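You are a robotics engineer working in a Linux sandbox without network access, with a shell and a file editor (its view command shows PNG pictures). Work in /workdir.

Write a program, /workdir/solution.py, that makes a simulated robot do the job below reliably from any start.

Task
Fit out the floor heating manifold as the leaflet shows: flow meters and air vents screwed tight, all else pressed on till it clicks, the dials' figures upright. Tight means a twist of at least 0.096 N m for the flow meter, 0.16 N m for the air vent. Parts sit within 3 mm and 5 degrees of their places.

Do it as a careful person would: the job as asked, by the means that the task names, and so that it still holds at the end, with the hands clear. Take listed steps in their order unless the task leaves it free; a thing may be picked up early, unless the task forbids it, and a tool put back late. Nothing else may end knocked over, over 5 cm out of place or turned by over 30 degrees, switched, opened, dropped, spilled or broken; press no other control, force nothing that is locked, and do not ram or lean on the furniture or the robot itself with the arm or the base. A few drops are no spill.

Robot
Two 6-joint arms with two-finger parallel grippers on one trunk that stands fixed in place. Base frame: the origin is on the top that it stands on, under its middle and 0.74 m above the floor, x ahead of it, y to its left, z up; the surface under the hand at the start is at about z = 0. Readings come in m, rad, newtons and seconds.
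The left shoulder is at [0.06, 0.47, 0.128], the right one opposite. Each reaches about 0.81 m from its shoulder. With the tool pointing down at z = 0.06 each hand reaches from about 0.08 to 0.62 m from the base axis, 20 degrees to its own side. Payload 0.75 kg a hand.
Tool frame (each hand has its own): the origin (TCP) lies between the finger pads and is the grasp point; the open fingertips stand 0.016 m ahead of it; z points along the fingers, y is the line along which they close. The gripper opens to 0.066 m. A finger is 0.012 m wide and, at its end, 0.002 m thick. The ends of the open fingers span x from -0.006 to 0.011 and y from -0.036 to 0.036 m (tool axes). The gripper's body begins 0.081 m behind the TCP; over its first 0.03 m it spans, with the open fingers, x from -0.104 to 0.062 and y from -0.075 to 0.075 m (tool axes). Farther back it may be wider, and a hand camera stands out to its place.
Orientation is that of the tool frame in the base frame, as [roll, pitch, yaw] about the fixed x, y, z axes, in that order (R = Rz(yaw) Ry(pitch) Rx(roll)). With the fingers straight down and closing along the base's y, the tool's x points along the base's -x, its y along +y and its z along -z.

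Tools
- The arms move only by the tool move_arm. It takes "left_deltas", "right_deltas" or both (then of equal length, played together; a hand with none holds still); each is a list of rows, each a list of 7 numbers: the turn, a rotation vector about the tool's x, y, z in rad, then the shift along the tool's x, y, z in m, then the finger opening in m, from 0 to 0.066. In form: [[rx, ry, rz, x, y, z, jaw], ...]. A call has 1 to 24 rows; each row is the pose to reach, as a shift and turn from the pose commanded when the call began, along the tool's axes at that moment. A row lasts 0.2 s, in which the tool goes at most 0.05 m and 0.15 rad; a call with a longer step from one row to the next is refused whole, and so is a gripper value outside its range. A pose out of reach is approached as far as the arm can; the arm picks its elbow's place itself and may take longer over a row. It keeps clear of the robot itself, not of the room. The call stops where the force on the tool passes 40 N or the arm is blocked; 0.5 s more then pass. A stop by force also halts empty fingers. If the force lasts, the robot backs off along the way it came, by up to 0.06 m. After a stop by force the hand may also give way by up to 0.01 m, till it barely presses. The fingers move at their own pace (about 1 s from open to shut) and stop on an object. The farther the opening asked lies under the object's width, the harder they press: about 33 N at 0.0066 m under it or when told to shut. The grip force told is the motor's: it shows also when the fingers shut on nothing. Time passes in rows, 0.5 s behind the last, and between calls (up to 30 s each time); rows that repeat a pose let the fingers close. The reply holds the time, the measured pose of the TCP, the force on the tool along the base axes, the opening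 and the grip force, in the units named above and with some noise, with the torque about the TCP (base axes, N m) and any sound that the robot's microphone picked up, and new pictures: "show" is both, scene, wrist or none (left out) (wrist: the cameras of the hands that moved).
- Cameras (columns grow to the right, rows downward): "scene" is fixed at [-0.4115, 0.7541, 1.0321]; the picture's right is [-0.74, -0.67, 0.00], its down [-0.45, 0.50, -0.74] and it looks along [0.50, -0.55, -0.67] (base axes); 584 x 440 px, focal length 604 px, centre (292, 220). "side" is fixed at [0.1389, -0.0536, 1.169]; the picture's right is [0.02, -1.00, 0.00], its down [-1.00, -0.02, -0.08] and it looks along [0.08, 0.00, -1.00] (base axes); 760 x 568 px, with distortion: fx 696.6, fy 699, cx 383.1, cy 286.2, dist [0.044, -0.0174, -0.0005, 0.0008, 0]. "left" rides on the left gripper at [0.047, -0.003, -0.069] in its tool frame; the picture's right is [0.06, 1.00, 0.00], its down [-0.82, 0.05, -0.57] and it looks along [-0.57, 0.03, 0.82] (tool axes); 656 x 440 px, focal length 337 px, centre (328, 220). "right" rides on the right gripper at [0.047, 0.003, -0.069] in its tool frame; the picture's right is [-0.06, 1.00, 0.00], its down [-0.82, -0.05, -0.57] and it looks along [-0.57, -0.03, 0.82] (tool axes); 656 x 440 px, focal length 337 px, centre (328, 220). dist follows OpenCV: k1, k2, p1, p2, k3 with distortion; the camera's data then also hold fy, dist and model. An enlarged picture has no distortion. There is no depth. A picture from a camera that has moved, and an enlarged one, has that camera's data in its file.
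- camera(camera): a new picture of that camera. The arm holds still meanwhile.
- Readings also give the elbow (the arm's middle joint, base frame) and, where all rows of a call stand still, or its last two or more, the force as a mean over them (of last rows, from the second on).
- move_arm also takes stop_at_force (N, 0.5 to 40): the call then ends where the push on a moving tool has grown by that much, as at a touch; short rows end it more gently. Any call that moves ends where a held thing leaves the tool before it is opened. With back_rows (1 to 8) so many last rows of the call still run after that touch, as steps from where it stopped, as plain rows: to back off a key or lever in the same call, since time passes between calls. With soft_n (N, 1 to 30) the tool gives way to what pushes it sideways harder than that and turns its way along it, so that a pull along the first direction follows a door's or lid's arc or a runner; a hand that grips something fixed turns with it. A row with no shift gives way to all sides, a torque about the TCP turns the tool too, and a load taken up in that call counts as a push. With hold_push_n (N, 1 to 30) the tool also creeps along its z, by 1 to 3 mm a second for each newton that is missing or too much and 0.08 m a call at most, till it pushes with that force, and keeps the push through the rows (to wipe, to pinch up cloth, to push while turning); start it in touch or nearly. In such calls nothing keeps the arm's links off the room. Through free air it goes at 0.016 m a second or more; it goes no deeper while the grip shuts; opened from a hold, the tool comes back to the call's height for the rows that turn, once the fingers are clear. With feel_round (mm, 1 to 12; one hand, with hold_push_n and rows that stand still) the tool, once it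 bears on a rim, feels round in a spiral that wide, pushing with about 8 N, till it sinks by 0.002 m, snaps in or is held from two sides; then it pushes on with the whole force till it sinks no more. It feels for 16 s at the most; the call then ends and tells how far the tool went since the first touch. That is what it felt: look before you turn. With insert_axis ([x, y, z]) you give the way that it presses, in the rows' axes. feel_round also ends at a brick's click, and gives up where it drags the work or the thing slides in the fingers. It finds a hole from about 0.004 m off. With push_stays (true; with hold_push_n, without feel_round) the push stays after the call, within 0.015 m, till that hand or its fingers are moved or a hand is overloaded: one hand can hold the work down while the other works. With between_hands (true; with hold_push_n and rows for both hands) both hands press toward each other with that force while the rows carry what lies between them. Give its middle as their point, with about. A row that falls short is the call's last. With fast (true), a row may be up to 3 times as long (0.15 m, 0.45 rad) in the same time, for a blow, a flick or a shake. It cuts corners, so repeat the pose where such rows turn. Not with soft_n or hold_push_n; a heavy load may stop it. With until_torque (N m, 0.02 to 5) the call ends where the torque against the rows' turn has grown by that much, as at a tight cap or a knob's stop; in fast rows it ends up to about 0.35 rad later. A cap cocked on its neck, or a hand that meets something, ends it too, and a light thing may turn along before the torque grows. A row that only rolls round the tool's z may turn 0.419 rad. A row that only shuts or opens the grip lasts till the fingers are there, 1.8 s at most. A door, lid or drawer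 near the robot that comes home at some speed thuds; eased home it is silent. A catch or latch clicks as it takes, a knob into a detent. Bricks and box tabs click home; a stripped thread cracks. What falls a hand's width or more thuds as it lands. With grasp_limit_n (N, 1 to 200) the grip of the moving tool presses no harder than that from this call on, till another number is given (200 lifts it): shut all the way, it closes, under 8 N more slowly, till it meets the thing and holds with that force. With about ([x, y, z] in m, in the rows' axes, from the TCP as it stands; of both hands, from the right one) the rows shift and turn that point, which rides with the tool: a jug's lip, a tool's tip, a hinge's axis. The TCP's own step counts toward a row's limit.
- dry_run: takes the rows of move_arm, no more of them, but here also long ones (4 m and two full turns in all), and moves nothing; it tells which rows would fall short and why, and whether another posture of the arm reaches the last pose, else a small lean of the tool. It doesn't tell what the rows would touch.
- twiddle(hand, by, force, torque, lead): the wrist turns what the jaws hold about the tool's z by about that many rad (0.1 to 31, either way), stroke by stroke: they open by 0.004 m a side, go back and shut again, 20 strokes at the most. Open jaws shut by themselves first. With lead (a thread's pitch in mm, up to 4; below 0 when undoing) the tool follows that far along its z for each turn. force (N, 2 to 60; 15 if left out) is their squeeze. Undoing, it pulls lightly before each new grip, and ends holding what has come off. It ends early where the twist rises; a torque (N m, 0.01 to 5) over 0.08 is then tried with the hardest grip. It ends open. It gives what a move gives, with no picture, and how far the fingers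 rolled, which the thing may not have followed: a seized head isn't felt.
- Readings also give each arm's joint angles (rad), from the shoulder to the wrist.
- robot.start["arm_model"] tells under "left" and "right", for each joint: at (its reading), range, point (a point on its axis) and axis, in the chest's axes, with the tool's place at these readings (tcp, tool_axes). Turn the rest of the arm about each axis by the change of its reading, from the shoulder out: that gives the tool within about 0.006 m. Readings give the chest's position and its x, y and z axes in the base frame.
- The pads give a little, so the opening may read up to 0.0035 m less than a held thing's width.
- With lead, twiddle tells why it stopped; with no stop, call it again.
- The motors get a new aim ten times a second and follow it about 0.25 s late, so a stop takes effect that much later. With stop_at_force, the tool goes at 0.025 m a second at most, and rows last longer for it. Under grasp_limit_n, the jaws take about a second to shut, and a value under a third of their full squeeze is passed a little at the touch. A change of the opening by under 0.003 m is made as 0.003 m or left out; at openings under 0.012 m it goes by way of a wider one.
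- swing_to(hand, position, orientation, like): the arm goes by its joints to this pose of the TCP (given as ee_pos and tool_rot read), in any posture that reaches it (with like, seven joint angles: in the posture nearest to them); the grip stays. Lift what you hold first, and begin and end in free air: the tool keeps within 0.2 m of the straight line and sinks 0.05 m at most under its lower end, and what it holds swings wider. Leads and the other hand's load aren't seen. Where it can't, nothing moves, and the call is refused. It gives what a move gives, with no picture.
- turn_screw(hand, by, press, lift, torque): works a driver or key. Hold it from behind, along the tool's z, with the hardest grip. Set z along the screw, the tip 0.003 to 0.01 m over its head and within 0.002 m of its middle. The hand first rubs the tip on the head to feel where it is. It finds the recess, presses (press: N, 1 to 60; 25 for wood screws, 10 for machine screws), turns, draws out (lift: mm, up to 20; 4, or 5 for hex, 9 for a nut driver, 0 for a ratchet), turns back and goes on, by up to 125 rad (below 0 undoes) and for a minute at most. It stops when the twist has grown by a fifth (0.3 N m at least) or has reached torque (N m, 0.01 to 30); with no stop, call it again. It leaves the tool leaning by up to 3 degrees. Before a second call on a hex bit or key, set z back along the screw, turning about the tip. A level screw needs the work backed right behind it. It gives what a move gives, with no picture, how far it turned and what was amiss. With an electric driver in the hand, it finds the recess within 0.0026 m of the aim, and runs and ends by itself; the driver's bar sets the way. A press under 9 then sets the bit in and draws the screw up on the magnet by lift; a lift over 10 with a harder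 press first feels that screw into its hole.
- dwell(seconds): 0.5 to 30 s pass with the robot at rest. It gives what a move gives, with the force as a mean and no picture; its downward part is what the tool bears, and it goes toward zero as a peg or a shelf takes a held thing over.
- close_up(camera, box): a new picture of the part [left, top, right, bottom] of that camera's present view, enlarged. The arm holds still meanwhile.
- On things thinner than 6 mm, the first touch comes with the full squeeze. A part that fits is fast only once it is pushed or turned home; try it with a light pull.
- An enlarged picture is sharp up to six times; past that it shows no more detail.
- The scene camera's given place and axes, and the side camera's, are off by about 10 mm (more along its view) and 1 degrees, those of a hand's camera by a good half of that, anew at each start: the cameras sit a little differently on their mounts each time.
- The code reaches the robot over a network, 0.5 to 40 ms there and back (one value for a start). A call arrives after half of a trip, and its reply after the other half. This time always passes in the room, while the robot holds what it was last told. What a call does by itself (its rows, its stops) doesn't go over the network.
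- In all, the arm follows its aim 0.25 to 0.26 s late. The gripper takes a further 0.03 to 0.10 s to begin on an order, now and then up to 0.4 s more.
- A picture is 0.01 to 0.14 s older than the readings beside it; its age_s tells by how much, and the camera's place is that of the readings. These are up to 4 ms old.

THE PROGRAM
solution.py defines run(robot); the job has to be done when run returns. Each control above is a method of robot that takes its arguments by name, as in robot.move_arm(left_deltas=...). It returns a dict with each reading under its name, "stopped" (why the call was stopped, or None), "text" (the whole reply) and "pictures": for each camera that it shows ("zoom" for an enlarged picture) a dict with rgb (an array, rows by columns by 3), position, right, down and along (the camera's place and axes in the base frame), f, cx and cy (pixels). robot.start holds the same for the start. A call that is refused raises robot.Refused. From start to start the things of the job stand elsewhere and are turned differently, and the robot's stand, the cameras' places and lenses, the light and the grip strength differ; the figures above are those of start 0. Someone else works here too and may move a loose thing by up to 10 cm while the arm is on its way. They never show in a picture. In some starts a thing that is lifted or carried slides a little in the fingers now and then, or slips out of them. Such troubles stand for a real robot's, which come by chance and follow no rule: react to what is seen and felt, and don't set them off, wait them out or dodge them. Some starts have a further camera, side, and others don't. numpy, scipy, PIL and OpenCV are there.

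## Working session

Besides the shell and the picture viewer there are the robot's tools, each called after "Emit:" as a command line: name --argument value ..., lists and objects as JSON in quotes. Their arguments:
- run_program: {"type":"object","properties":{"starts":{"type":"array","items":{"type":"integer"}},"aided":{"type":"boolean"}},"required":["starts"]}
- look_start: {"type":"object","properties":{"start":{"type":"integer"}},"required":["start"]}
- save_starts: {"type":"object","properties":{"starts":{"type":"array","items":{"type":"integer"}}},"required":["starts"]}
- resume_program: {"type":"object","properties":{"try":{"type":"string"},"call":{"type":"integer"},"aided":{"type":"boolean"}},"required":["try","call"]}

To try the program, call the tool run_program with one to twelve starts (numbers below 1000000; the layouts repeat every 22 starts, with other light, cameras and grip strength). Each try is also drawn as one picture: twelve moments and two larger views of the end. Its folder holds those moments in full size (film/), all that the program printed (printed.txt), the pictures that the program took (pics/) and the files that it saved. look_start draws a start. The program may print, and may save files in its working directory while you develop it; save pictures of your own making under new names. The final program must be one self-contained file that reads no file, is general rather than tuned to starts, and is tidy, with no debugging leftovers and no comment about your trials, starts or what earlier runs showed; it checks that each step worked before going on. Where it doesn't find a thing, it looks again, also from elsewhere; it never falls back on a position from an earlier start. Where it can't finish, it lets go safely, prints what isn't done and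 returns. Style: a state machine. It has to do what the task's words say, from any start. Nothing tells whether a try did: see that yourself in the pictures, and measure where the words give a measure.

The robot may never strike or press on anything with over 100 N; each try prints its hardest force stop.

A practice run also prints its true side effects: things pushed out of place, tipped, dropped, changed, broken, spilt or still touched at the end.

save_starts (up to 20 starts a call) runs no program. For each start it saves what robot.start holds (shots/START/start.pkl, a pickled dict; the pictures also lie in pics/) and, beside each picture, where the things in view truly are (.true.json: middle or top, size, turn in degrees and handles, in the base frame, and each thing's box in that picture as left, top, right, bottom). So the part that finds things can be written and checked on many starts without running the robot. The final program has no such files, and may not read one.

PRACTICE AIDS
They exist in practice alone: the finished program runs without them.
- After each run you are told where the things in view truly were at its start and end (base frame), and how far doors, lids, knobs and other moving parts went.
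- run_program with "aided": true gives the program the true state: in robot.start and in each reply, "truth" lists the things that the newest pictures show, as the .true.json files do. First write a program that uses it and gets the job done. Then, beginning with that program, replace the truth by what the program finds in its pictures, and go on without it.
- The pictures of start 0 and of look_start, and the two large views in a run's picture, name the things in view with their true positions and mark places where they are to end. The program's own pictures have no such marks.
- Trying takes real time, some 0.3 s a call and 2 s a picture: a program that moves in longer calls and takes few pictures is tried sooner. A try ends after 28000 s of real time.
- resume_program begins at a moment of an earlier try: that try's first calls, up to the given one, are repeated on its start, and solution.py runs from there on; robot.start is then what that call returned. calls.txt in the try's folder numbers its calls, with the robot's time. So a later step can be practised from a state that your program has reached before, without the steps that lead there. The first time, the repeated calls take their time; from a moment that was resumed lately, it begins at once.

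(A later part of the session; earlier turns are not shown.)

Emit:
run_program --starts '[1027,1017,1028,1031,1029,1030]' --aided true

```text
start 1027: the program ran to its end; ended at 313 s after 222 calls; force stops 0; side effects: none; picture: runs/045_start1027/film.png
truly, at the start (base frame, m): flow meter middle [0.221, -0.068, 0.011], turned -115.0 degrees; locking collar middle [0.538, -0.273, 0.008], turned 8.0 degrees; adapter ring middle [0.569, -0.521, 0.006], turned -32.0 degrees; valve actuator middle [0.344, -0.463, 0.026], turned -45.0 degrees; flow meter middle [0.218, 0.039, 0.011], turned -131.0 degrees; locking collar middle [0.274, -0.342, 0.008], turned 169.0 degrees; adapter ring middle [0.499, -0.134, 0.006], turned 167.0 degrees; valve actuator middle [0.51, -0.349, 0.026], turned -159.0 degrees; flow meter middle [0.547, 0.287, 0.011], turned 15.0 degrees; locking collar middle [0.167, -0.32, 0.008], turned -76.0 degrees; adapter ring middle [0.485, -0.216, 0.006], turned -108.0 degrees; valve actuator middle [0.185, -0.224, 0.026], turned -162.0 degrees; flow meter middle [0.476, 0.117, 0.011], turned -162.0 degrees; locking collar middle [0.545, -0.215, 0.008], turned 70.0 degrees; adapter ring middle [0.678, -0.354, 0.006], turned -125.0 degrees; valve actuator middle [0.278, -0.554, 0.026], turned 50.0 degrees
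truly, at the end (base frame, m): flow meter middle [0.221, -0.068, 0.011], turned -115.0 degrees; locking collar middle [0.538, -0.273, 0.008], turned 8.0 degrees; adapter ring middle [0.569, -0.521, 0.006], turned -32.0 degrees; valve actuator middle [0.344, -0.463, 0.026], turned -45.0 degrees; flow meter middle [0.218, 0.039, 0.011], turned -131.0 degrees; locking collar middle [0.274, -0.342, 0.008], turned 169.0 degrees; adapter ring middle [0.499, -0.134, 0.006], turned 167.0 degrees; valve actuator middle [0.51, -0.349, 0.026], turned -159.0 degrees; flow meter middle [0.547, 0.287, 0.011], turned 15.0 degrees; locking collar middle [0.167, -0.32, 0.008], turned -76.0 degrees; adapter ring middle [0.485, -0.216, 0.006], turned -108.0 degrees; valve actuator middle [0.185, -0.224, 0.026], turned -162.0 degrees; flow meter middle [0.476, 0.117, 0.011], turned -162.0 degrees; locking collar middle [0.545, -0.215, 0.008], turned 70.0 degrees; adapter ring middle [0.678, -0.354, 0.006], turned -125.0 degrees; valve actuator middle [0.278, -0.554, 0.026], turned 50.0 degrees
The manifold is fitted out.

start 1017: the program ran to its end; ended at 321 s after 244 calls; force stops 0; side effects: none; picture: runs/045_start1017/film.png
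truly, at the start (base frame, m): flow meter middle [0.32, 0.3, 0.011], turned 50.0 degrees; locking collar middle [0.273, -0.366, 0.008], turned -102.0 degrees; adapter ring middle [0.202, -0.345, 0.006], turned -108.0 degrees; valve actuator middle [0.313, -0.463, 0.026], turned -121.0 degrees; flow meter middle [0.253, -0.157, 0.019], turned 86.0 degrees; locking collar middle [0.202, -0.519, 0.008], turned 121.0 degrees; adapter ring middle [0.416, -0.41, 0.006], turned -100.0 degrees; valve actuator middle [0.477, -0.523, 0.026], turned 121.0 degrees; flow meter middle [0.582, 0.258, 0.011], turned 30.0 degrees; locking collar middle [0.2, -0.138, 0.008], turned -170.0 degrees; adapter ring middle [0.396, -0.476, 0.006], turned -164.0 degrees; valve actuator middle [0.614, -0.403, 0.026], turned 138.0 degrees; flow meter middle [0.222, -0.067, 0.011], turned -138.0 degrees; locking collar middle [0.5, -0.089, 0.008], turned 142.0 degrees; adapter ring middle [0.366, -0.561, 0.006], turned 52.0 degrees; valve actuator middle [0.514, -0.207, 0.026], turned -102.0 degrees
truly, at the end (base frame, m): flow meter middle [0.32, 0.3, 0.011], turned 50.0 degrees; locking collar middle [0.273, -0.366, 0.008], turned -102.0 degrees; adapter ring middle [0.202, -0.345, 0.006], turned -108.0 degrees; valve actuator middle [0.313, -0.463, 0.026], turned -121.0 degrees; flow meter middle [0.253, -0.157, 0.019], turned 86.0 degrees; locking collar middle [0.202, -0.519, 0.008], turned 121.0 degrees; adapter ring middle [0.416, -0.41, 0.006], turned -100.0 degrees; valve actuator middle [0.477, -0.523, 0.026], turned 121.0 degrees; flow meter middle [0.582, 0.258, 0.011], turned 30.0 degrees; locking collar middle [0.2, -0.138, 0.008], turned -170.0 degrees; adapter ring middle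 [0.396, -0.476, 0.006], turned -164.0 degrees; valve actuator middle [0.614, -0.403, 0.026], turned 138.0 degrees; flow meter middle [0.222, -0.067, 0.011], turned -138.0 degrees; locking collar middle [0.5, -0.089, 0.008], turned 142.0 degrees; adapter ring middle [0.366, -0.561, 0.006], turned 52.0 degrees; valve actuator middle [0.514, -0.207, 0.026], turned -102.0 degrees
The manifold is fitted out.

start 1028: the program ran to its end; ended at 334 s after 233 calls; force stops 0; side effects: none; picture: runs/045_start1028/film.png
truly, at the start (base frame, m): flow meter middle [0.451, 0.186, 0.011], turned -98.0 degrees; locking collar middle [0.116, -0.031, 0.008], turned -101.0 degrees; adapter ring middle [0.074, -0.319, 0.006], turned 125.0 degrees; valve actuator middle [0.233, -0.341, 0.026], turned 80.0 degrees; flow meter middle [0.384, -0.065, 0.011], turned 86.0 degrees; locking collar middle [0.516, -0.321, 0.008], turned -2.0 degrees; adapter ring middle [0.489, -0.422, 0.006], turned 80.0 degrees; valve actuator middle [0.412, -0.266, 0.026], turned 47.0 degrees; flow meter middle [0.472, 0.379, 0.011], turned 72.0 degrees; locking collar middle [0.261, -0.538, 0.008], turned 45.0 degrees; adapter ring middle [0.327, -0.277, 0.006], turned 139.0 degrees; valve actuator middle [0.416, -0.174, 0.026], turned -146.0 degrees; flow meter middle [0.375, 0.169, 0.011], turned 14.0 degrees; locking collar middle [0.44, 0.004, 0.008], turned 61.0 degrees; adapter ring middle [0.397, -0.354, 0.006], turned 17.0 degrees; valve actuator middle [0.094, -0.172, 0.026], turned -122.0 degrees
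truly, at the end (base frame, m): flow meter middle [0.451, 0.186, 0.011], turned -98.0 degrees; locking collar middle [0.116, -0.031, 0.008], turned -101.0 degrees; adapter ring middle [0.074, -0.319, 0.006], turned 125.0 degrees; valve actuator middle [0.233, -0.341, 0.026], turned 80.0 degrees; flow meter middle [0.384, -0.065, 0.011], turned 86.0 degrees; locking collar middle [0.516, -0.321, 0.008], turned -2.0 degrees; adapter ring middle [0.489, -0.422, 0.006], turned 80.0 degrees; valve actuator middle [0.412, -0.266, 0.026], turned 47.0 degrees; flow meter middle [0.472, 0.379, 0.011], turned 72.0 degrees; locking collar middle [0.261, -0.538, 0.008], turned 45.0 degrees; adapter ring middle [0.327, -0.277, 0.006], turned 139.0 degrees; valve actuator middle [0.416, -0.174, 0.026], turned -146.0 degrees; flow meter middle [0.375, 0.169, 0.011], turned 14.0 degrees; locking collar middle [0.44, 0.004, 0.008], turned 61.0 degrees; adapter ring middle [0.397, -0.354, 0.006], turned 17.0 degrees; valve actuator middle [0.094, -0.172, 0.026], turned -122.0 degrees
The manifold is fitted out.

start 1031: the program ran to its end; ended at 475 s after 383 calls; force stops 0; side effects: none; picture: runs/045_start1031/film.png
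truly, at the start (base frame, m): flow meter middle [0.205, 0.263, 0.011], turned 117.0 degrees; locking collar middle [0.669, -0.466, 0.008], turned -156.0 degrees; adapter ring middle [0.121, -0.225, 0.006], turned -60.0 degrees; valve actuator middle [0.298, -0.523, 0.026], turned -6.0 degrees; flow meter middle [0.189, 0.14, 0.011], turned 75.0 degrees; locking collar middle [0.518, -0.21, 0.008], turned -156.0 degrees; adapter ring middle [0.349, -0.35, 0.006], turned -60.0 degrees; valve actuator middle [0.479, -0.406, 0.026], turned 99.0 degrees; flow meter middle [0.271, 0.276, 0.011], turned 13.0 degrees; locking collar middle [0.572, -0.402, 0.008], turned 169.0 degrees; adapter ring middle [0.241, -0.587, 0.006], turned 28.0 degrees; valve actuator middle [0.645, -0.392, 0.026], turned 134.0 degrees; flow meter middle [0.194, 0.091, 0.011], turned -180.0 degrees; locking collar middle [0.524, -0.117, 0.008], turned 89.0 degrees; adapter ring middle [0.515, -0.272, 0.006], turned 23.0 degrees; valve actuator middle [0.392, -0.57, 0.026], turned -176.0 degrees
truly, at the end (base frame, m): flow meter middle [0.205, 0.263, 0.011], turned 117.0 degrees; locking collar middle [0.669, -0.466, 0.008], turned -156.0 degrees; adapter ring middle [0.121, -0.225, 0.006], turned -60.0 degrees; valve actuator middle [0.298, -0.523, 0.026], turned -6.0 degrees; flow meter middle [0.189, 0.14, 0.011], turned 75.0 degrees; locking collar middle [0.518, -0.21, 0.008], turned -156.0 degrees; adapter ring middle [0.349, -0.35, 0.006], turned -60.0 degrees; valve actuator middle [0.479, -0.406, 0.026], turned 99.0 degrees; flow meter middle [0.271, 0.276, 0.011], turned 13.0 degrees; locking collar middle [0.572, -0.402, 0.008], turned 169.0 degrees; adapter ring middle [0.241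, -0.587, 0.006], turned 28.0 degrees; valve actuator middle [0.645, -0.392, 0.026], turned 134.0 degrees; flow meter middle [0.194, 0.091, 0.011], turned -180.0 degrees; locking collar middle [0.524, -0.117, 0.008], turned 89.0 degrees; adapter ring middle [0.515, -0.272, 0.006], turned 23.0 degrees; valve actuator middle [0.392, -0.57, 0.026], turned -176.0 degrees
The manifold is fitted out.

start 1029: the program ran to its end; ended at 1200 s after 871 calls; force stops 0; side effects: none; picture: runs/045_start1029/film.png
truly, at the start (base frame, m): flow meter middle [0.28, 0.248, 0.011], turned 53.0 degrees; locking collar middle [0.503, -0.021, 0.008], turned 42.0 degrees; adapter ring middle [0.22, -0.259, 0.006], turned -98.0 degrees; valve actuator middle [0.194, -0.437, 0.026], turned 41.0 degrees; flow meter middle [0.459, 0.208, 0.011], turned -76.0 degrees; locking collar middle [0.472, -0.154, 0.008], turned -53.0 degrees; adapter ring middle [0.513, -0.373, 0.006], turned 66.0 degrees; valve actuator middle [0.125, -0.298, 0.026], turned -152.0 degrees; flow meter middle [0.496, 0.321, 0.011], turned 51.0 degrees; locking collar middle [0.425, -0.265, 0.008], turned 96.0 degrees; adapter ring middle [0.138, 0.012, 0.006], turned -98.0 degrees; valve actuator middle [0.352, -0.342, 0.026], turned 52.0 degrees; flow meter middle [0.2, 0.408, 0.011], turned 52.0 degrees; locking collar middle [0.147, -0.188, 0.008], turned -165.0 degrees; adapter ring middle [0.375, -0.421, 0.006], turned 100.0 degrees; valve actuator middle [0.442, -0.4, 0.026], turned 148.0 degrees
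truly, at the end (base frame, m): flow meter middle [0.28, 0.248, 0.011], turned 53.0 degrees; locking collar middle [0.503, -0.021, 0.008], turned 42.0 degrees; adapter ring middle [0.22, -0.259, 0.006], turned -98.0 degrees; valve actuator middle [0.194, -0.437, 0.026], turned 41.0 degrees; flow meter middle [0.461, 0.204, 0.011], turned -65.0 degrees; locking collar middle [0.472, -0.154, 0.008], turned -53.0 degrees; adapter ring middle [0.513, -0.373, 0.006], turned 66.0 degrees; valve actuator middle [0.125, -0.298, 0.026], turned -152.0 degrees; flow meter middle [0.496, 0.321, 0.011], turned 51.0 degrees; locking collar middle [0.425, -0.265, 0.008], turned 96.0 degrees; adapter ring middle [0.138, 0.012, 0.006], turned -98.0 degrees; valve actuator middle [0.352, -0.342, 0.026], turned 52.0 degrees; flow meter middle [0.2, 0.408, 0.011], turned 52.0 degrees; locking collar middle [0.147, -0.188, 0.008], turned -165.0 degrees; adapter ring middle [0.375, -0.421, 0.006], turned 100.0 degrees; valve actuator middle [0.442, -0.4, 0.026], turned 148.0 degrees

start 1030: the program ran to its end; ended at 1202 s after 868 calls; force stops 0; side effects: none; picture: runs/045_start1030/film.png
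truly, at the start (base frame, m): flow meter middle [0.088, 0.029, 0.011], turned -123.0 degrees; locking collar middle [0.454, -0.599, 0.008], turned -166.0 degrees; adapter ring middle [0.264, -0.447, 0.006], turned 134.0 degrees; valve actuator middle [0.427, -0.335, 0.026], turned 49.0 degrees; flow meter middle [0.461, -0.065, 0.011], turned 17.0 degrees; locking collar middle [0.417, -0.449, 0.008], turned -37.0 degrees; adapter ring middle [0.182, -0.442, 0.006], turned -113.0 degrees; valve actuator middle [0.33, -0.594, 0.026], turned 176.0 degrees; flow meter middle [0.118, 0.129, 0.011], turned -70.0 degrees; locking collar middle [0.292, -0.373, 0.008], turned -90.0 degrees; adapter ring middle [0.038, -0.2, 0.006], turned 35.0 degrees; valve actuator middle [0.516, -0.441, 0.026], turned -43.0 degrees; flow meter middle [0.193, 0.096, 0.011], turned 110.0 degrees; locking collar middle [0.441, -0.154, 0.008], turned -176.0 degrees; adapter ring middle [0.334, -0.466, 0.006], turned 180.0 degrees; valve actuator middle [0.429, -0.218, 0.026], turned 135.0 degrees
truly, at the end (base frame, m): flow meter middle [0.088, 0.029, 0.011], turned -123.0 degrees; locking collar middle [0.454, -0.599, 0.008], turned -166.0 degrees; adapter ring middle [0.176, -0.661, 0.006], turned 178.0 degrees; valve actuator middle [0.427, -0.335, 0.026], turned 49.0 degrees; flow meter middle [0.461, -0.065, 0.011], turned 17.0 degrees; locking collar middle [0.417, -0.449, 0.008], turned -37.0 degrees; adapter ring middle [0.182, -0.442, 0.006], turned -113.0 degrees; valve actuator middle [0.291, -0.667, 0.026], turned 172.0 degrees; flow meter middle [0.118, 0.129, 0.011], turned -70.0 degrees; locking collar middle [0.292, -0.373, 0.008], turned -90.0 degrees; adapter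 ring middle [0.038, -0.2, 0.006], turned 35.0 degrees; valve actuator middle [0.516, -0.441, 0.026], turned -43.0 degrees; flow meter middle [0.193, 0.096, 0.011], turned 110.0 degrees; locking collar middle [0.441, -0.154, 0.008], turned -176.0 degrees; adapter ring middle [0.334, -0.466, 0.006], turned 180.0 degrees; valve actuator middle [0.429, -0.218, 0.026], turned 135.0 degrees
```

```bash
cd /workdir; for s in 1028 1031; do echo == $s; grep -v "turn \|look \|sink\|line z\|scan\|strokes" runs/045_start$s/dev.txt | cut -c1-170 | head -60; done
```

```text
== 1028
0 #0 LOCATE 
29 #23 PLAN 
29 #23   pick ('left', 'air vent [-169.  189.   15.] tilt 90 d9.7', 'lean -72 w30 ', 'spin 0', 'score 3.1')
29 #23 APPROACH 
49 #26 GRASP 
61 #38     held True 0.42/0.41/0.83 120 slid [-15.9 -11.4  -0.1  -0.    0.   -0. ] mid [4.1 0.2 7.7] lean 107.7 -0.1 jaw 28.8
61 #38     SABOTAGE OFF
61 #38 CARRY 
61 #38 SET_DOWN 
72 #42     held True 0.78/0.78/0.80 121 slid [ 0.3  0.3 -0.1  0.   0.   0.1] mid [4.1 0.2 7.7] lean 107.8 -0.0 jaw 28.8
78 #49 PLAN 
78 #49   pick ('left', 'air vent [-160.   76.   15.] tilt 90 d0.9', 'lean 72 w30 ', 'spin 40', 'score 2.3')
78 #49 APPROACH 
82 #52 GRASP 
91 #62     held True 0.95/0.95/0.53 91 slid [109.8 108.4 -89.1  47.5 -47.6   0.3] mid [-1.6  0.2  9.7] lean 72.8 -0.0 jaw 28.8
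91 #62 CARRY 
101 #66     held True 0.73/0.79/0.81 118 slid [ 0.2  0.6  0.  -1.3 -0.7 -0.8] mid [-1.7  0.3  9.9] lean 72.8 -0.1 jaw 28.8
101 #66 INSERT air vent on the flow bar
109 #72     held True 0.77/0.83/0.81 113 slid [-0.1  0.3 -0.  -0.5 -0.4 -0.3] mid [-1.6  0.3 10.2] lean 72.3 -0.2 jaw 28.8
129 #85       press 16 z 109.9 [ 0.1  0.2 -0.1 -0.3  0.9 -3.6] F [ 2.4 -2.3 12.2]
130 #87     held True 0.86/0.90/0.92 109 slid [ 0.1  0.2 -0.  -0.6 -0.3 -0.5] mid [-1.6  0.4 10.3] lean 72.2 -0.1 jaw 28.8
130 #87 RELEASE 
134 #90 CHECK 
134 #92     seated air vent on the flow bar True 0.81 144 [-1.4  0.8 -0.  -0.7 -0.9  5.1] search 0.81
134 #92 PLAN 
134 #92 SCREW air vent on the flow bar
200 #135 CHECK 
201 #137     seated air vent on the flow bar True 0.78 141 [-0.8  0.8  0.  -0.9 -0.9  0.4] search 0.78
201 #137 PLAN 
201 #137   pick None
201 #137 SEARCH 
206 #140 PLAN 
206 #140   pick None
206 #140 SEARCH 
214 #145 PLAN 
214 #145   pick ('left', 'air vent [142. 415.  15.] tilt 90 d7.7', 'lean -60 w30 ', 'spin 0', 'score 5.2')
214 #145 APPROACH 
220 #148 GRASP 
228 #157     held True 0.76/0.78/0.37 116 slid [161.4  73.   -0.7  26.5 -58.3   1.4] mid [4.8 0.3 7. ] lean -60.1 -0.3 jaw 29.0
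228 #157 CARRY 
234 #160     held True 0.71/0.74/0.74 114 slid [-0.8  0.2  0.  -0.3 -0.8  0. ] mid [4.4 0.6 7.2] lean -60.1 -0.7 jaw 29.0
239 #165     held True 0.74/0.74/0.73 114 slid [-0.6  0.1  0.  -0.2 -0.6  0. ] mid [4.4 0.6 7.2] lean -60.1 -0.7 jaw 29.0
260 #181     held True 0.81/0.81/0.79 96 slid [-0.8  0.3  0.  -0.3 -0.8  0. ] mid [4.4 0.5 7.3] lean -60.0 -0.5 jaw 29.0
260 #181 RELEASE 
264 #184 CHECK 
264 #186 PLAN 
329 #228 CHECK 
330 #230 PLAN 
330 #230 FINISH 
== 1031
0 #0 LOCATE 
29 #23 PLAN 
29 #23   pick ('right', 'air vent [-121.  135.   15.] tilt 90 d5.5', 'lean -75 w30 ', 'spin 350', 'score 1.6')
29 #23 APPROACH 
56 #28 GRASP 
65 #38     held True 0.46/0.47/0.84 121 slid [ 0.1 -3.2  0.   0.   0.  -0. ] mid [ 5.5  0.1 12.8] lean 103.9 -0.1 jaw 28.7
65 #38     SABOTAGE OFF
65 #38 CARRY 
65 #38 SET_DOWN 
69 #39       ! move_arm ['heard: thud', 'stopped in row 13 (right hand): the held thing left the tool; the commanded pose is now the measured one']
69 #39 !! Could not lay the part on the table for another grip: stopped in row 13 (right hand): the held thing left the tool; the commanded pose is now the measured one.
69 #39 RECOVER 
72 #43 PLAN 
72 #43   pick ('right', 'air vent [-284.  167.   15.] tilt 90 d4.7', 'lean -110 w30 ', 'spin 10', 'score 4.2')
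72 #43 APPROACH 
76 #47 GRASP 
88 #58       ! move_arm ['stopped in row 1 (right hand): the held thing left the tool; the commanded pose is now the measured one']
88 #58 !! Could not take the part: stopped in row 1 (right hand): the held thing left the tool; the commanded pose is now the measured one.
88 #58 RECOVER 
92 #62 PLAN 
92 #62   pick ('right', 'air vent [-290.  163.   15.] tilt 90 d1.8', 'lean -110 w30 ', 'spin 10', 'score 2.3')
92 #62 APPROACH 
96 #66 GRASP 
104 #75     held True 0.81/0.82/0.44 115 slid [ -82.  -158.6    1.3  -56.7   29.7    3.9] mid [ 4.7 -0.1  6.5] lean -109.5 0.1 jaw 28.7
104 #75 CARRY 
104 #75     route pace 0.6 6
112 #79     held True 0.72/0.79/0.77 93 slid [-0.2 -0.3  0.  -0.   0.2  0.2] mid [ 4.7 -0.   7. ] lean -109.8 0.3 jaw 28.7
112 #79 INSERT air vent on the flow bar
118 #85     held True 0.75/0.71/0.73 79 slid [-1.4 -0.8  0.   0.3 -0.8  0.1] mid [ 4.7 -0.   7. ] lean -109.8 0.2 jaw 28.7
132 #97       ! move_arm ['the right wrist leant on something, up to 8 N']
132 #97 !! Could not put the part into its seat: the arm touched something.
132 #97 RECOVER 
133 #98       ! move_arm ['the right wrist leant on something, up to 8 N']
134 #100     held True 0.74/0.74/0.75 93 slid [-0.1 -0.2 -0.  -0.1  0.1  0.1] mid [ 4.7 -0.1  6.8] lean -109.7 0.2 jaw 28.7
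134 #100 CARRY 
137 #104     held True 0.74/0.78/0.79 92 slid [-0.5 -0.4  0.   0.1 -0.1  0.1] mid [ 4.7 -0.1  6.9] lean -109.7 0.2 jaw 28.7
137 #104 INSERT air vent on the flow bar
140 #108     held True 0.74/0.73/0.74 76 slid [-0.1 -0.4  0.  -0.2  0.6  0.5] mid [ 4.7 -0.   7. ] lean -109.7 0.2 jaw 28.7
151 #118       ! move_arm ['the right wrist leant on something, up to 7 N']
151 #118 !! Could not put the part into its seat: the arm touched something.
151 #118 RECOVER 
152 #119       ! move_arm ['the right wrist leant on something, up to 8 N']
153 #121     held True 0.75/0.73/0.72 93 slid [ 0.  -0.2 -0.  -0.   0.1  0.1] mid [ 4.9 -0.1  6.8] lean -109.6 0.4 jaw 28.7
153 #121 CARRY 
155 #125     held True 0.71/0.72/0.78 93 slid [-0.1 -0.4  0.   0.1  0.   0.1] mid [ 4.9 -0.   6.9] lean -109.7 0.5 jaw 28.7
155 #125 INSERT air vent on the flow bar
157 #128     held True 0.68/0.75/0.75 76 slid [-0.3 -0.7  0.   0.2  0.   0.2] mid [ 4.8 -0.   7. ] lean -109.7 0.4 jaw 28.7
169 #139       ! move_arm ['the right wrist leant on something, up to 8 N']
169 #139 !! Could not put the part into its seat: the arm touched something.
169 #139 RECOVER 
170 #140       ! move_arm ['the right wrist leant on something, up to 9 N']
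171 #142     held True 0.72/0.72/0.74 94 slid [ 0.8  0.2 -0.  -0.3  0.8  0.3] mid [ 4.9 -0.1  6.8] lean -109.5 0.4 jaw 28.7
171 #142 SET_DOWN 
180 #147     held True 0.76/0.88/0.88 95 slid [ 1.1 -1.1  0.   0.1  0.3 -1.2] mid [ 4.9 -0.   6.3] lean -109.0 0.6 jaw 28.7
186 #154 PLAN 
186 #154 CHECK 
187 #156     seated air vent on the flow bar False 0.88 95 [ -34.4   82.2   35.7 -306.4  237.2  -55.8] search 0.88
191 #159     seated air vent on the flow bar False 0.24 140 [ 0.8 -0.4 -0.  -0.3 -0.5  2.2] search 0.24
194 #162     seated air vent on the flow bar False 0.21 142 [-0.3 -6.2 -0.1 -3.   0.6 -3.8] search 0.21
197 #165     seated air vent on the flow bar False 0.19 145 [-1.5  5.1 -0.   3.2  0.5 -0.2] search 0.19
```

```bash
cd /workdir && for s in 1029 1030; do echo == $s; grep -v "turn \|look \|sink\|line z\|strokes\|PLAN" runs/045_start$s/dev.txt | cut -c1-190 | head -110; done
```

```text
== 1029
0 #0 LOCATE 
28 #23     scan missing [4, 2, 1, 1, 4, 1, 1] interest 890 + ['locking collar [ 110. -294.    8.] tilt 0 d10.9', 'adapter ring [  59. -449.    6.] tilt 0 d10.8', 'adapter ring [-176.  -19.  
28 #23     scan missing [3, 1, 1, 1, 4, 1, 0] interest 825 + ['blue dial [129.  27.  18.] tilt 0 d5.3', 'air vent [130. 113.  15.] tilt 90 d6.9', 'flow meter [143. 177.  11.] tilt 96 d10.9']
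28 #23     scan missing [3, 1, 1, 1, 3, 1, 0] interest 768 + ['valve actuator [  38. -373.   26.] tilt 0 d10.5'] - []
28 #23     scan missing [1, 0, 1, 1, 3, 1, 0] interest 718 + ['flow meter [-116.  377.   11.] tilt 96 d12.6', 'flow meter [-35. 218.  11.] tilt 96 d7.0', 'air vent [ 60. 403.  15.] tilt 90 d
28 #23     scan missing [1, 0, 1, 1, 3, 1, 0] interest 700 + [] - []
28 #23     scan missing [0, 0, 1, 1, 3, 1, 0] interest 639 + ['flow meter [182. 291.  11.] tilt 96 d7.3'] - []
28 #23   pick ('left', 'air vent [ 60. 403.  15.] tilt 90 d14.3', 'lean -60 w30 ', 'spin 0', 'score 5.3')
28 #23 APPROACH 
49 #26     scan missing [0, 0, 1, 1, 3, 1, 0] interest 629 + [] - []
49 #26 GRASP 
57 #35     BLIND held
57 #35 CARRY 
62 #38     BLIND held
62 #38 INSERT air vent on the flow bar
66 #43     BLIND held
88 #59     BLIND held
88 #59 RELEASE 
91 #62     SABOTAGE OFF
91 #62 CHECK 
92 #64     seated air vent on the flow bar True 0.52 133 [ 0.  -0.7  0.   0.3  0.8 -0.7] search 0.52
92 #64 SCREW air vent on the flow bar
205 #140 CHECK 
206 #142     seated air vent on the flow bar False 0.52 133 [ 0.  -0.7  0.   0.3  0.8 -0.7] search 0.52
209 #145     seated air vent on the flow bar True 0.51 147 [-2.6  0.8 -0.1  1.4 -0.1 -8.1] search 0.51
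209 #145 SCREW air vent on the flow bar
324 #228 CHECK 
324 #230     seated air vent on the flow bar False 0.51 147 [-2.6  0.8 -0.1  1.4 -0.1 -8.1] search 0.51
328 #233     seated air vent on the flow bar True 0.46 140 [ 0.3  3.9 -0.   1.9 -1.  -8.6] search 0.46
328 #233   pick ('right', 'air vent [  50. -135.  125.] tilt 0 d0.0', 'lean -60 w30 ', 'spin 150', 'score 5.3')
328 #233 APPROACH 
330 #236     scan missing [0, 0, 1, 1, 3, 1, 0] interest 629 + ['air vent [  50. -135.  125.] tilt 0 d3.0'] - ['air vent [ 61. 402.  15.] tilt 90 d0.8']
330 #236 GRASP 
334 #240   pick ('left', 'air vent [131. 113.  15.] tilt 90 d4.9', 'lean -110 w30 relay', 'spin 350', 'score 4.2')
334 #240 APPROACH 
342 #245     scan missing [0, 2, 1, 1, 3, 1, 0] interest 1300 + [] - ['air vent [131. 113.  15.] tilt 90 d4.9', 'air vent [  50. -135.  125.] tilt 0 d3.0']
342 #245   pick None
342 #245 SEARCH 
347 #248     scan missing [0, 2, 1, 1, 3, 1, 0] interest 871 + [] - []
347 #248   pick None
347 #248 SEARCH 
350 #251     scan missing [0, 1, 1, 1, 3, 1, 0] interest 667 + ['air vent [204. 171.  15.] tilt 90 d5.9'] - []
350 #251   pick ('left', 'air vent [204. 171.  15.] tilt 90 d5.9', 'lean -72 w30 ', 'spin 350', 'score 2.7')
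350 #251 APPROACH 
354 #254     scan missing [0, 1, 1, 1, 3, 1, 0] interest 666 + [] - []
354 #254 GRASP 
363 #264     held True 0.87/0.89/0.29 119 slid [ 147.7 -102.3   -1.2   34.3   53.3    2. ] mid [5.7 0.2 6.1] lean -71.5 0.1 jaw 28.6
363 #264 CARRY 
369 #267     held True 0.58/0.55/0.58 113 slid [-2.1 -2.2 -0.   2.2 -2.1  0. ] mid [5.9 0.5 6.4] lean -70.9 -0.4 jaw 28.6
372 #271     held True 0.51/0.58/0.61 115 slid [-2.9 -3.6  0.   3.5 -2.7  0.3] mid [5.8 0.3 6.4] lean -70.8 -0.2 jaw 28.6
389 #282       press 16 z 94.1 [ 0.3 -0.  -0.  -0.2 -0.3 -3.3] F [-0.1 -1.3 11.3]
390 #284     held True 0.71/0.70/0.48 99 slid [ -88.6 -153.7   -0.    -1.2   -1.8   58.1] mid [4.9 0.4 7.2] lean -69.1 -0.3 jaw 28.6
390 #284 RELEASE 
393 #287 CHECK 
465 #337 CHECK 
466 #339   pick None
466 #339 SEARCH 
470 #342     scan missing [0, 1, 1, 1, 3, 1, 0] interest 500 + [] - ['air vent [204. 171.  15.] tilt 90 d0.7']
470 #342   pick None
470 #342 SEARCH 
475 #345     scan missing [0, 1, 1, 1, 3, 1, 0] interest 414 + [] - []
475 #345   pick None
475 #345 SEARCH 
479 #348     scan missing [0, 1, 1, 1, 3, 1, 0] interest 338 + [] - []
479 #348 CHECK 
480 #350     seated air vent on the flow bar False 0.70 141 [ -1.2  -0.6   0.  -99.   -0.8 -16.1] search 0.70
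483 #353     seated air vent on the flow bar True 0.51 146 [-0.5  2.6  0.  -0.1  1.4 -2.8] search 0.51
483 #353 SCREW air vent on the flow bar
586 #423 CHECK 
587 #425     seated air vent on the flow bar False 0.51 146 [-0.5  2.6  0.  -0.1  1.4 -2.8] search 0.51
590 #428     seated air vent on the flow bar False 0.41 145 [-2.4  1.6 -0.   1.   0.7  0. ] search 0.41
592 #431     seated air vent on the flow bar False 0.39 146 [-1.3  2.3 -0.   1.  -0.8 -3.7] search 0.39
595 #434     seated air vent on the flow bar True 0.60 153 [ 0.3  3.8  0.  -0.1  0.9 -4. ] search 0.60
595 #434 SCREW air vent on the flow bar
704 #510 CHECK 
705 #512     seated air vent on the flow bar False 0.60 153 [ 0.3  3.8  0.  -0.1  0.9 -4. ] search 0.60
708 #515     seated air vent on the flow bar True 0.49 146 [-2.8  0.9 -0.1  1.3  0.8 -0.6] search 0.49
708 #515   pick ('right', 'air vent [  50. -135.  133.] tilt 0 d0.0', 'lean -60 w30 ', 'spin 310', 'score 3.1')
708 #515 APPROACH 
713 #518     scan missing [0, 0, 1, 1, 3, 1, 0] interest 338 + ['air vent [  50. -135.  133.] tilt 0 d3.0'] - []
713 #518 GRASP 
717 #522   pick None
717 #522 SEARCH 
720 #525     scan missing [0, 1, 1, 1, 3, 1, 0] interest 387 + [] - ['air vent [  50. -135.  133.] tilt 0 d3.0']
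720 #525   pick None
720 #525 SEARCH 
724 #528     scan missing [0, 1, 1, 1, 3, 1, 0] interest 324 + [] - []
724 #528   pick None
724 #528 SEARCH 
732 #533     scan missing [0, 1, 1, 1, 3, 1, 0] interest 258 + [] - []
732 #533   pick None
732 #533 SEARCH 
736 #536     scan missing [0, 1, 1, 1, 3, 1, 0] interest 226 + [] - []
736 #536   pick None
736 #536 SEARCH 
740 #539     scan missing [0, 1, 1, 1, 3, 1, 0] interest 205 + [] - []
740 #539   pick None
740 #539 SEARCH 
746 #544     scan missing [0, 1, 1, 1, 3, 1, 0] interest 170 + [] - []
746 #544   pick None
746 #544 SEARCH 
752 #549     scan missing [0, 1, 1, 1, 3, 1, 0] interest 135 + [] - []
752 #549   pick None
752 #549 SEARCH 
758 #552     scan missing [0, 1, 1, 1, 3, 1, 0] interest 107 + [] - []
758 #552   pick None
758 #552 SEARCH 
764 #555     scan missing [0, 1, 1, 1, 3, 1, 0] interest 82 + [] - []
764 #555   pick None
764 #555 SEARCH 
== 1030
0 #0 LOCATE 
28 #23     scan missing [1, 2, 1, 3, 3, 1, 1] interest 979 + ['flow meter [-177.  150.   11.] tilt 96 d15.4', 'valve actuator [165. -98.  26.] tilt 0 d8.5', 'flow meter [-72. 215.  11.] tilt
28 #23     scan missing [0, 2, 1, 2, 3, 1, 0] interest 915 + ['adapter ring [-227.  -80.    6.] tilt 0 d13.2', 'flow meter [-147.  250.   11.] tilt 96 d11.4', 'blue dial [-221.  234.   18.] 
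28 #23     scan missing [0, 2, 1, 1, 1, 1, 0] interest 842 + ['valve actuator [ 163. -216.   26.] tilt 0 d5.4', 'valve actuator [ 251. -321.   26.] tilt 0 d8.8', 'adapter ring [  -1. -327.  
28 #23     scan missing [0, 1, 1, 1, 1, 1, 0] interest 814 + ['air vent [  7. 392.  15.] tilt 90 d13.6'] - []
28 #23     scan missing [0, 1, 1, 1, 1, 1, 0] interest 775 + [] - []
28 #23     scan missing [0, 1, 1, 1, 1, 1, 0] interest 709 + [] - []
28 #23   pick ('left', 'air vent [  7. 392.  15.] tilt 90 d6.8', 'lean -60 w30 ', 'spin 0', 'score 4.6')
28 #23 APPROACH 
54 #26     scan missing [0, 1, 1, 1, 1, 1, 0] interest 699 + [] - []
54 #26 GRASP 
64 #36     BLIND held
64 #36 CARRY 
70 #39     BLIND held
77 #45     BLIND held
103 #64     BLIND held
130 #85     BLIND held
149 #98 SET_DOWN 
154 #101     BLIND held
161 #108     scan missing [0, 1, 1, 1, 1, 1, 0] interest 699 + ['air vent [165. 150.  31.] tilt 0 d10.0'] - ['air vent [  9. 391.  15.] tilt 90 d0.8']
161 #108 CHECK 
174 #121   pick ('right', 'air vent [165. 150.  31.] tilt 0 d10.0', 'lean -60 w30 ', 'spin 200', 'score 3.3')
174 #121 APPROACH 
174 #121     route pace 0.6 3
179 #124     scan missing [0, 1, 1, 1, 1, 1, 0] interest 1078 + [] - []
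179 #124 GRASP 
183 #128   pick None
183 #128 SEARCH 
183 #128     route pace 0.6 3
188 #131     scan missing [0, 0, 1, 1, 1, 1, 0] interest 1104 + ['air vent [158. 396.  15.] tilt 90 d17.7', 'air vent [163. 151.  27.] tilt 143 d5.0'] - ['air vent [165. 150.  31.] tilt 0 d1
188 #131   pick ('left', 'air vent [158. 396.  15.] tilt 90 d17.7', 'lean -60 w30 ', 'spin 0', 'score 1.6')
188 #131 APPROACH 
198 #136     scan missing [0, 0, 1, 1, 1, 1, 0] interest 1088 + [] - []
198 #136 GRASP 
207 #146     BLIND held
207 #146 CARRY 
213 #149     BLIND held
218 #154     BLIND held
239 #169     BLIND held
239 #169 RELEASE 
243 #172     SABOTAGE OFF
243 #172 CHECK 
357 #248 CHECK 
469 #330 CHECK 
470 #332   pick ('right', 'air vent [ -50. -135.  113.] tilt 0 d0.0', 'lean -60 w30 ', 'spin 290', 'score 5.3')
470 #332 APPROACH 
476 #335     scan missing [0, 0, 1, 1, 1, 1, 0] interest 1088 + ['air vent [ -50. -135.  113.] tilt 0 d3.0'] - ['air vent [162. 394.  15.] tilt 90 d0.9']
476 #335 GRASP 
480 #339   pick ('right', 'air vent [163. 151.  27.] tilt 143 d5.0', 'lean 110 w30 relay', 'spin 150', 'score 3.1')
480 #339 APPROACH 
486 #342     scan missing [0, 2, 1, 1, 1, 1, 0] interest 1360 + [] - ['air vent [163. 151.  27.] tilt 143 d5.0', 'air vent [ -50. -135.  113.] tilt 0 d3.0']
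486 #342   pick None
486 #342 SEARCH 
491 #345     scan missing [0, 2, 1, 1, 1, 1, 0] interest 982 + [] - []
491 #345   pick None
491 #345 SEARCH 
495 #348     scan missing [0, 2, 1, 1, 1, 1, 0] interest 748 + [] - []
495 #348   pick None
495 #348 SEARCH 
504 #353     scan missing [0, 2, 1, 1, 1, 1, 0] interest 620 + [] - []
504 #353 CHECK 
621 #433 CHECK 
730 #513 CHECK 
736 #521   pick ('right', 'air vent [ -50. -135.  110.] tilt 0 d0.0', 'lean -60 w30 ', 'spin 150', 'score 5.2')
736 #521 APPROACH 
739 #524     scan missing [0, 1, 1, 1, 1, 1, 0] interest 620 + ['air vent [ -50. -135.  110.] tilt 0 d3.0'] - []
739 #524 GRASP 
742 #528   pick None
742 #528 SEARCH 
747 #531     scan missing [0, 2, 1, 1, 1, 1, 0] interest 568 + [] - ['air vent [ -50. -135.  110.] tilt 0 d3.0']
747 #531   pick None
747 #531 SEARCH 
754 #536     scan missing [0, 2, 1, 1, 1, 1, 0] interest 470 + [] - []
754 #536   pick None
754 #536 SEARCH 
762 #541     scan missing [0, 2, 1, 1, 1, 1, 0] interest 366 + [] - []
762 #541   pick None
762 #541 SEARCH 
767 #544     scan missing [0, 2, 1, 1, 1, 1, 0] interest 300 + [] - []
767 #544   pick None
767 #544 SEARCH 
771 #547     scan missing [0, 2, 1, 1, 1, 1, 0] interest 270 + [] - []
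771 #547   pick None
771 #547 SEARCH 
778 #552     scan missing [0, 2, 1, 1, 1, 1, 0] interest 206 + [] - []
778 #552   pick None
778 #552 SEARCH 
785 #557     scan missing [0, 2, 1, 1, 1, 1, 0] interest 171 + [] - []
785 #557   pick None
785 #557 SEARCH 
793 #562     scan missing [0, 2, 1, 1, 1, 1, 0] interest 122 + [] - []
793 #562   pick None
793 #562 SEARCH 
801 #567     scan missing [0, 1, 1, 1, 1, 1, 0] interest 103 + ['air vent [-144. -103.   15.] tilt 90 d15.7'] - []
801 #567   pick ('right', 'air vent [-144. -103.   15.] tilt 90 d15.7', 'lean -60 w30 ', 'spin 0', 'score 5.3')
801 #567 APPROACH 
806 #570     scan missing [0, 2, 1, 1, 1, 1, 0] interest 439 + [] - ['air vent [-144. -103.   15.] tilt 90 d15.7']
806 #570   pick None
806 #570 SEARCH 
810 #573     scan missing [0, 2, 1, 1, 1, 1, 0] interest 171 + [] - []
810 #573 CHECK 
928 #656 CHECK 
1040 #738 CHECK 
1043 #743   pick ('right', 'air vent [ -50. -135.  112.] tilt 0 d0.0', 'lean -60 w30 ', 'spin 330', 'score 5.2')
1043 #743 APPROACH 
1049 #746     scan missing [0, 1, 1, 1, 1, 1, 0] interest 171 + ['air vent [ -50. -135.  112.] tilt 0 d3.0'] - []
1049 #746 GRASP 
1052 #750   pick None
1052 #750 SEARCH 
1056 #753     scan missing [0, 2, 1, 1, 1, 1, 0] interest 205 + [] - ['air vent [ -50. -135.  112.] tilt 0 d3.0']
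```

```bash
cd /workdir && grep -h "pick (" runs/0{34,40,41,43,45}*/dev.txt | grep -v relay | grep -v SHOVE | sed -E "s/.*'(left|right)', '([a-z ]+) \[.*lean -?([0-9]+) w.*/\2 \3/" | sort | uniq -c; grep -l "leant" runs/*/dev.txt runs/*/printed.txt 2>/dev/null| head -20; grep -l "touched something" runs/0{38,42,44}*/printed.txt; ls runs/045_start1031/film runs/045_start1031/pics | tr '\n' ' '; sed -n 60,214p src/f_plan.py
```

```text
     59 adapter ring 0
     10 adapter ring 15
      1 adapter ring 30
      6 air vent 110
      1 air vent 40
     39 air vent 60
     21 air vent 72
      6 air vent 75
      2 air vent 85
     17 blue dial 0
      8 blue dial 15
      1 blue dial 45
      3 blue dial 65
      5 flow meter 40
     48 flow meter 60
     27 flow meter 72
     12 flow meter 85
     54 locking collar 0
     28 locking collar 15
     10 locking collar 30
      7 locking collar 42
     12 red dial 0
     18 red dial 15
      1 red dial 65
     57 valve actuator 0
     10 valve actuator 15
      8 valve actuator 30
runs/045_start1031/dev.txt
runs/045_start1031/film: 00_0s.png 01_25s.png 02_69s.png 03_86s.png 04_112s.png 05_140s.png 06_176s.png 07_218s.png 08_272s.png 09_319s.png 10_394s.png 11_475s.png  runs/045_start1031/pics: 000_left.json 000_left.png 000_right.json 000_right.png 000_scene.json 000_scene.png 000_side.json 000_side.png 007_right.json 007_right.png 011_right.json 011_right.png 014_right.json 014_right.png 020_left.json 020_left.png 024_left.json 024_left.png 027_left.json 027_left.png 034_right.json 034_right.png 037_right.json 037_right.png 045_right.json 045_right.png 051_right.json 051_right.png 056_right.json 056_right.png 059_right.json 059_right.png 074_right.json 074_right.png 078_right.json 078_right.png 082_right.json 082_right.png 089_right.json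 089_right.png 094_right.json 094_right.png 101_right.json 101_right.png 118_right.json 118_right.png 122_right.json 122_right.png 127_right.json 127_right.png 141_right.json 141_right.png 146_right.json 146_right.png 149_right.json 149_right.png 164_right.json 164_right.png 170_right.json 170_right.png 178_right.json 178_right.png 180_right.json 180_right.png 183_right.json 183_right.png 186_right.json 186_right.png 190_right.json 190_right.png 193_right.json 193_right.png 196_right.json 196_right.png 203_right.json 203_right.png 206_right.json 206_right.png 209_right.json 209_right.png 226_right.json 226_right.png 231_right.json 231_right.png 234_right.json 234_right.png 276_right.json 276_right.png 282_left.json 282_left.png 285_left.json 285_left.png 288_left.json 288_left.png 298_left.json 298_left.png 301_left.json 301_left.png 308_left.json 308_left.png 314_right.json 314_right.png 317_right.json 317_right.png 323_right.json 323_right.png 329_right.json 329_right.png 333_right.json 333_right.png 336_right.json 336_right.png 339_right.json 339_right.png 348_right.json 348_right.png 352_right.json 352_right.png 355_right.json 355_right.png 372_right.json 372_right.png 377_right.json 377_right.png 381_right.json 381_right.png 421_right.json 421_right.png         return path if self.lean else path * np.eye(6)[5]

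    @property
    def spin(self):
        return 0.135 if self.lean else 0.35


class Space:
    """The room as it is for one arm at one moment: what that arm reaches and what it keeps clear of."""

    def __init__(self, arm, solids):
        self.arm, self.solids = arm, Solids(solids)

    def posture(self, tool, spare=0.0):
        """The joint readings for this pose of the tool, or None if the arm has not that much to spare there."""
        q = self.arm.joints(tool)
        if q is None or (q < LOWEST_JOINTS + spare).any() or (q > JOINT_RANGE[1] - spare).any():
            return None
        return q

    def nearest_posture(self, tool):
        """The same for this pose, drawn toward the shoulder as far as needed."""
        inward = unit((self.arm.calibration.bench().inv(shoulder(self.arm.hand)) - tool.p) * (1, 1, 0))
        postures = (self.posture(tool.shifted(step * 0.015 * inward), 0.05) for step in range(12))
        return next((q for q in postures if q is not None), None)

    def clearance(self, q, jaw, enough, load=None):
        """The room round arm, hand and the balls (points in tool axes, radii) that stand for a held part.

        Room over the table counts fourfold, as its height is known best.
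        """
        _, fore, tool = (self.arm.calibration.bench().inv @ link for link in
                         links(self.arm.hand, q + self.arm.calibration.offsets(self.arm.hand)))
        finger = FINGER_PROBES + jaw / 2 * Y
        fingers, finger_room = np.r_[finger, finger * (1, -1, 1)], np.r_[FINGER_ROOM, FINGER_ROOM]
        limbs = np.r_[fore(np.outer(np.linspace(0, FOREARM, 7), Z)), tool(np.outer((-0.135, -0.165), Z))]
        groups = [(tool(fingers), finger_room), (tool(BODY_PROBES), 4 * MM), (limbs, 48 * MM)]
        if load is not None:
            groups.append((tool(load[0]), load[1]))
        least = KEEP_OUT.clearance(forward(self.arm.hand, q)(np.r_[fingers, BODY_PROBES]), 2 * MM, enough)
        for points, radii in groups:
            over_table = (points[:, 2] - radii).min()
            least = self.solids.clearance(points, radii, min(least, 4 * over_table))
            if least < LAST_RESORT:
                break
        return least

    def rate(self, tools, jaw, floor=-math.inf):
        """How good it is to pass through these poses: the least clearance, less a little for an awkward posture."""
        postures = [self.posture(tool, 0.09) for tool in tools]
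        if any(q is None or np.abs(q - postures[0]).max() > 1.2 for q in postures):
            return -math.inf
        q, elbow = postures[0], min(q[2] for q in postures)
        awkward = MM * (0.5 * abs(q[3]) + 0.15 * abs(q[5]) + 4 * max(0, 0.95 - q[2]) + 4 * max(0, 0.6 - q[4])
                        + 35 * max(0, 0.75 - elbow) + 8 * abs(tools[0].R[2, 1]))
        least = AMPLE
        for q in postures:
            if least - awkward > floor:
                least = self.clearance(q, jaw, least)
        return least - awkward

    def strokes(self, point, jaw):
        """The best clockwise stroke about the upright through a point: a long one, with little lean."""
        best = Strokes(self.arm, [], [], 0)
        for lean in np.array([0, 12, -12, 22, -22, 32, -32, 42]) * DEG:
            grip = Pose(R=DOWN @ about_y(lean)) @ Pose(-6 * MM * Z)
            ring, run = [], []
            for spin in SPINS:
                tool = Pose(point, about_z(-spin)) @ grip
                q = self.posture(tool, 0.1)
                clear = q is not None and self.posture(backed(tool, STAND_OFF), 0.05) is not None
                ring.append((tool, q) if clear and self.clearance(q, jaw, 3 * MM) > 2 * MM else None)
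            for stop in ring * 2:
                run = [] if not stop else run + [stop] if run and np.abs(stop[1] - run[-1][1]).max() < 0.6 else [stop]
                if len(run) > 3 and (strokes := Strokes(self.arm, *zip(*run), lean)).value > best.value:
                    best = strokes
            if best.angle > np.pi:
                break
        return best

    def vantage(self, centre, distance, worth):
        """The posture, among those that aim the camera at the centre, whose view is worth most, and that worth."""
        mount, best = self.arm.calibration.mount(self.arm.hand), (0, None)
        for yaw in np.arange(12) * np.pi / 6:
            for tilt in np.array([17, 0, -18, 35]) * DEG:
                R = about_z(yaw) @ DOWN @ about_y(tilt)
                tool = Pose(centre - R @ mount(distance * unit(np.array([0, -0.3, 1]))), R)
                q = self.posture(tool, 0.1)
                if q is not None and tool.p[2] > 0.1:
                    effort = 1 + 0.06 * np.abs(q - self.arm.q).sum()
                    value = worth(tool @ mount) / effort
                    if value > best[0] and self.clearance(q, JAW_OPEN, ROOMY) >= ROOMY:
                        best = (value, q)
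        return best

    def ways_up(self, q, clear):
        """The clear paths from a posture straight up, each a step longer than the last, and on to a folded arm."""
        tool, paths = self.arm.calibration.tool(self.arm.hand, q), [[q]]
        for rise in np.arange(0.035, 0.33 - tool.p[2], 0.035):
            last, higher = paths[-1][-1], self.posture(tool.shifted(rise * Z))
            if higher is None or np.abs(higher - last).max() > 0.6 or not clear(last, higher):
                break
            paths.append([*paths[-1], higher])
        folded = np.array([q[0], -0.3, 1.6, 0, 1.6, q[5]])
        return paths + [[*paths[-1], folded]] * clear(paths[-1][-1], folded)

    def route(self, goal, jaw, load=None):
        """Postures through which the arm gets to the goal and the pace at which it may, or None if there is no way.

        The room that the arm needs grows with the distance from either end, and so does its height over the table.
        """
        ends = [(forward(self.arm.hand, q).p, self.clearance(q, jaw, ROOMY, load)) for q in (self.arm.q, goal)]

        def clear(a, b):
            for q in dense([a, b], 0.035):
                place = forward(self.arm.hand, q).p
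                needed = min(pace * ROOMY, *(there - slack + 0.15 * pace * norm(place - end) for end, there in ends))
                lowest = min(0.11, *(end[2] - 0.04 + 2 * pace * norm((place - end)[:2]) for end, _ in ends))
                if place[2] < lowest or self.clearance(q, jaw, needed, load) < needed:
                    return False
            return True

        for pace, slack, rounds in ((1, 1.5 * MM, 0), (0.6, 3 * MM, 150), (0.25, 6 * MM, 600)):
            if path := join([self.ways_up(q, clear) for q in (self.arm.q, goal)], clear, rounds):
                return path, pace
        return None


def length(path):
    return np.abs(np.diff(path, axis=0) * JOINT_WEIGHTS).max(1).sum()


def join(trees, clear, rounds):
    """A clear path out along one of the first tree's paths and back along one of the second's, or None.

    Where the two do not meet, they sprout at random for so many rounds.
    """
    chance, pairs = np.random.default_rng(0), list(itertools.product(*trees))
    for count in range(rounds + 1):
        for out, back in sorted(pairs, key=lambda pair: length(pair[0] + pair[1][::-1]))[:6 if count else None]:
            if clear(out[-1], back[-1]):
                return out[1:] + back[::-1]
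        side, pairs = count % 2, []
        stem = trees[side][chance.integers(len(trees[side]))]
        step = chance.normal(size=6) * chance.uniform(0.03, 0.3) / JOINT_WEIGHTS
        q = np.clip(stem[-1] + step, LOWEST_JOINTS + 0.1, JOINT_RANGE[1] - 0.1)
        if clear(stem[-1], q):
            trees[side].append([*stem, q])
            pairs = [(trees[side][-1], other)[::1 - 2 * side] for other in trees[1 - side]]
    return None


def dense(path, step):
    """Postures along a path, no more than a step apart in any of the long joints, or thrice that in the wrist."""
    return np.concatenate([np.linspace(a, b, 2 + int(length([a, b]) / step))[1:] for a, b in zip(path, path[1:])])grep: runs/038*/printed.txt: No such file or directory
```

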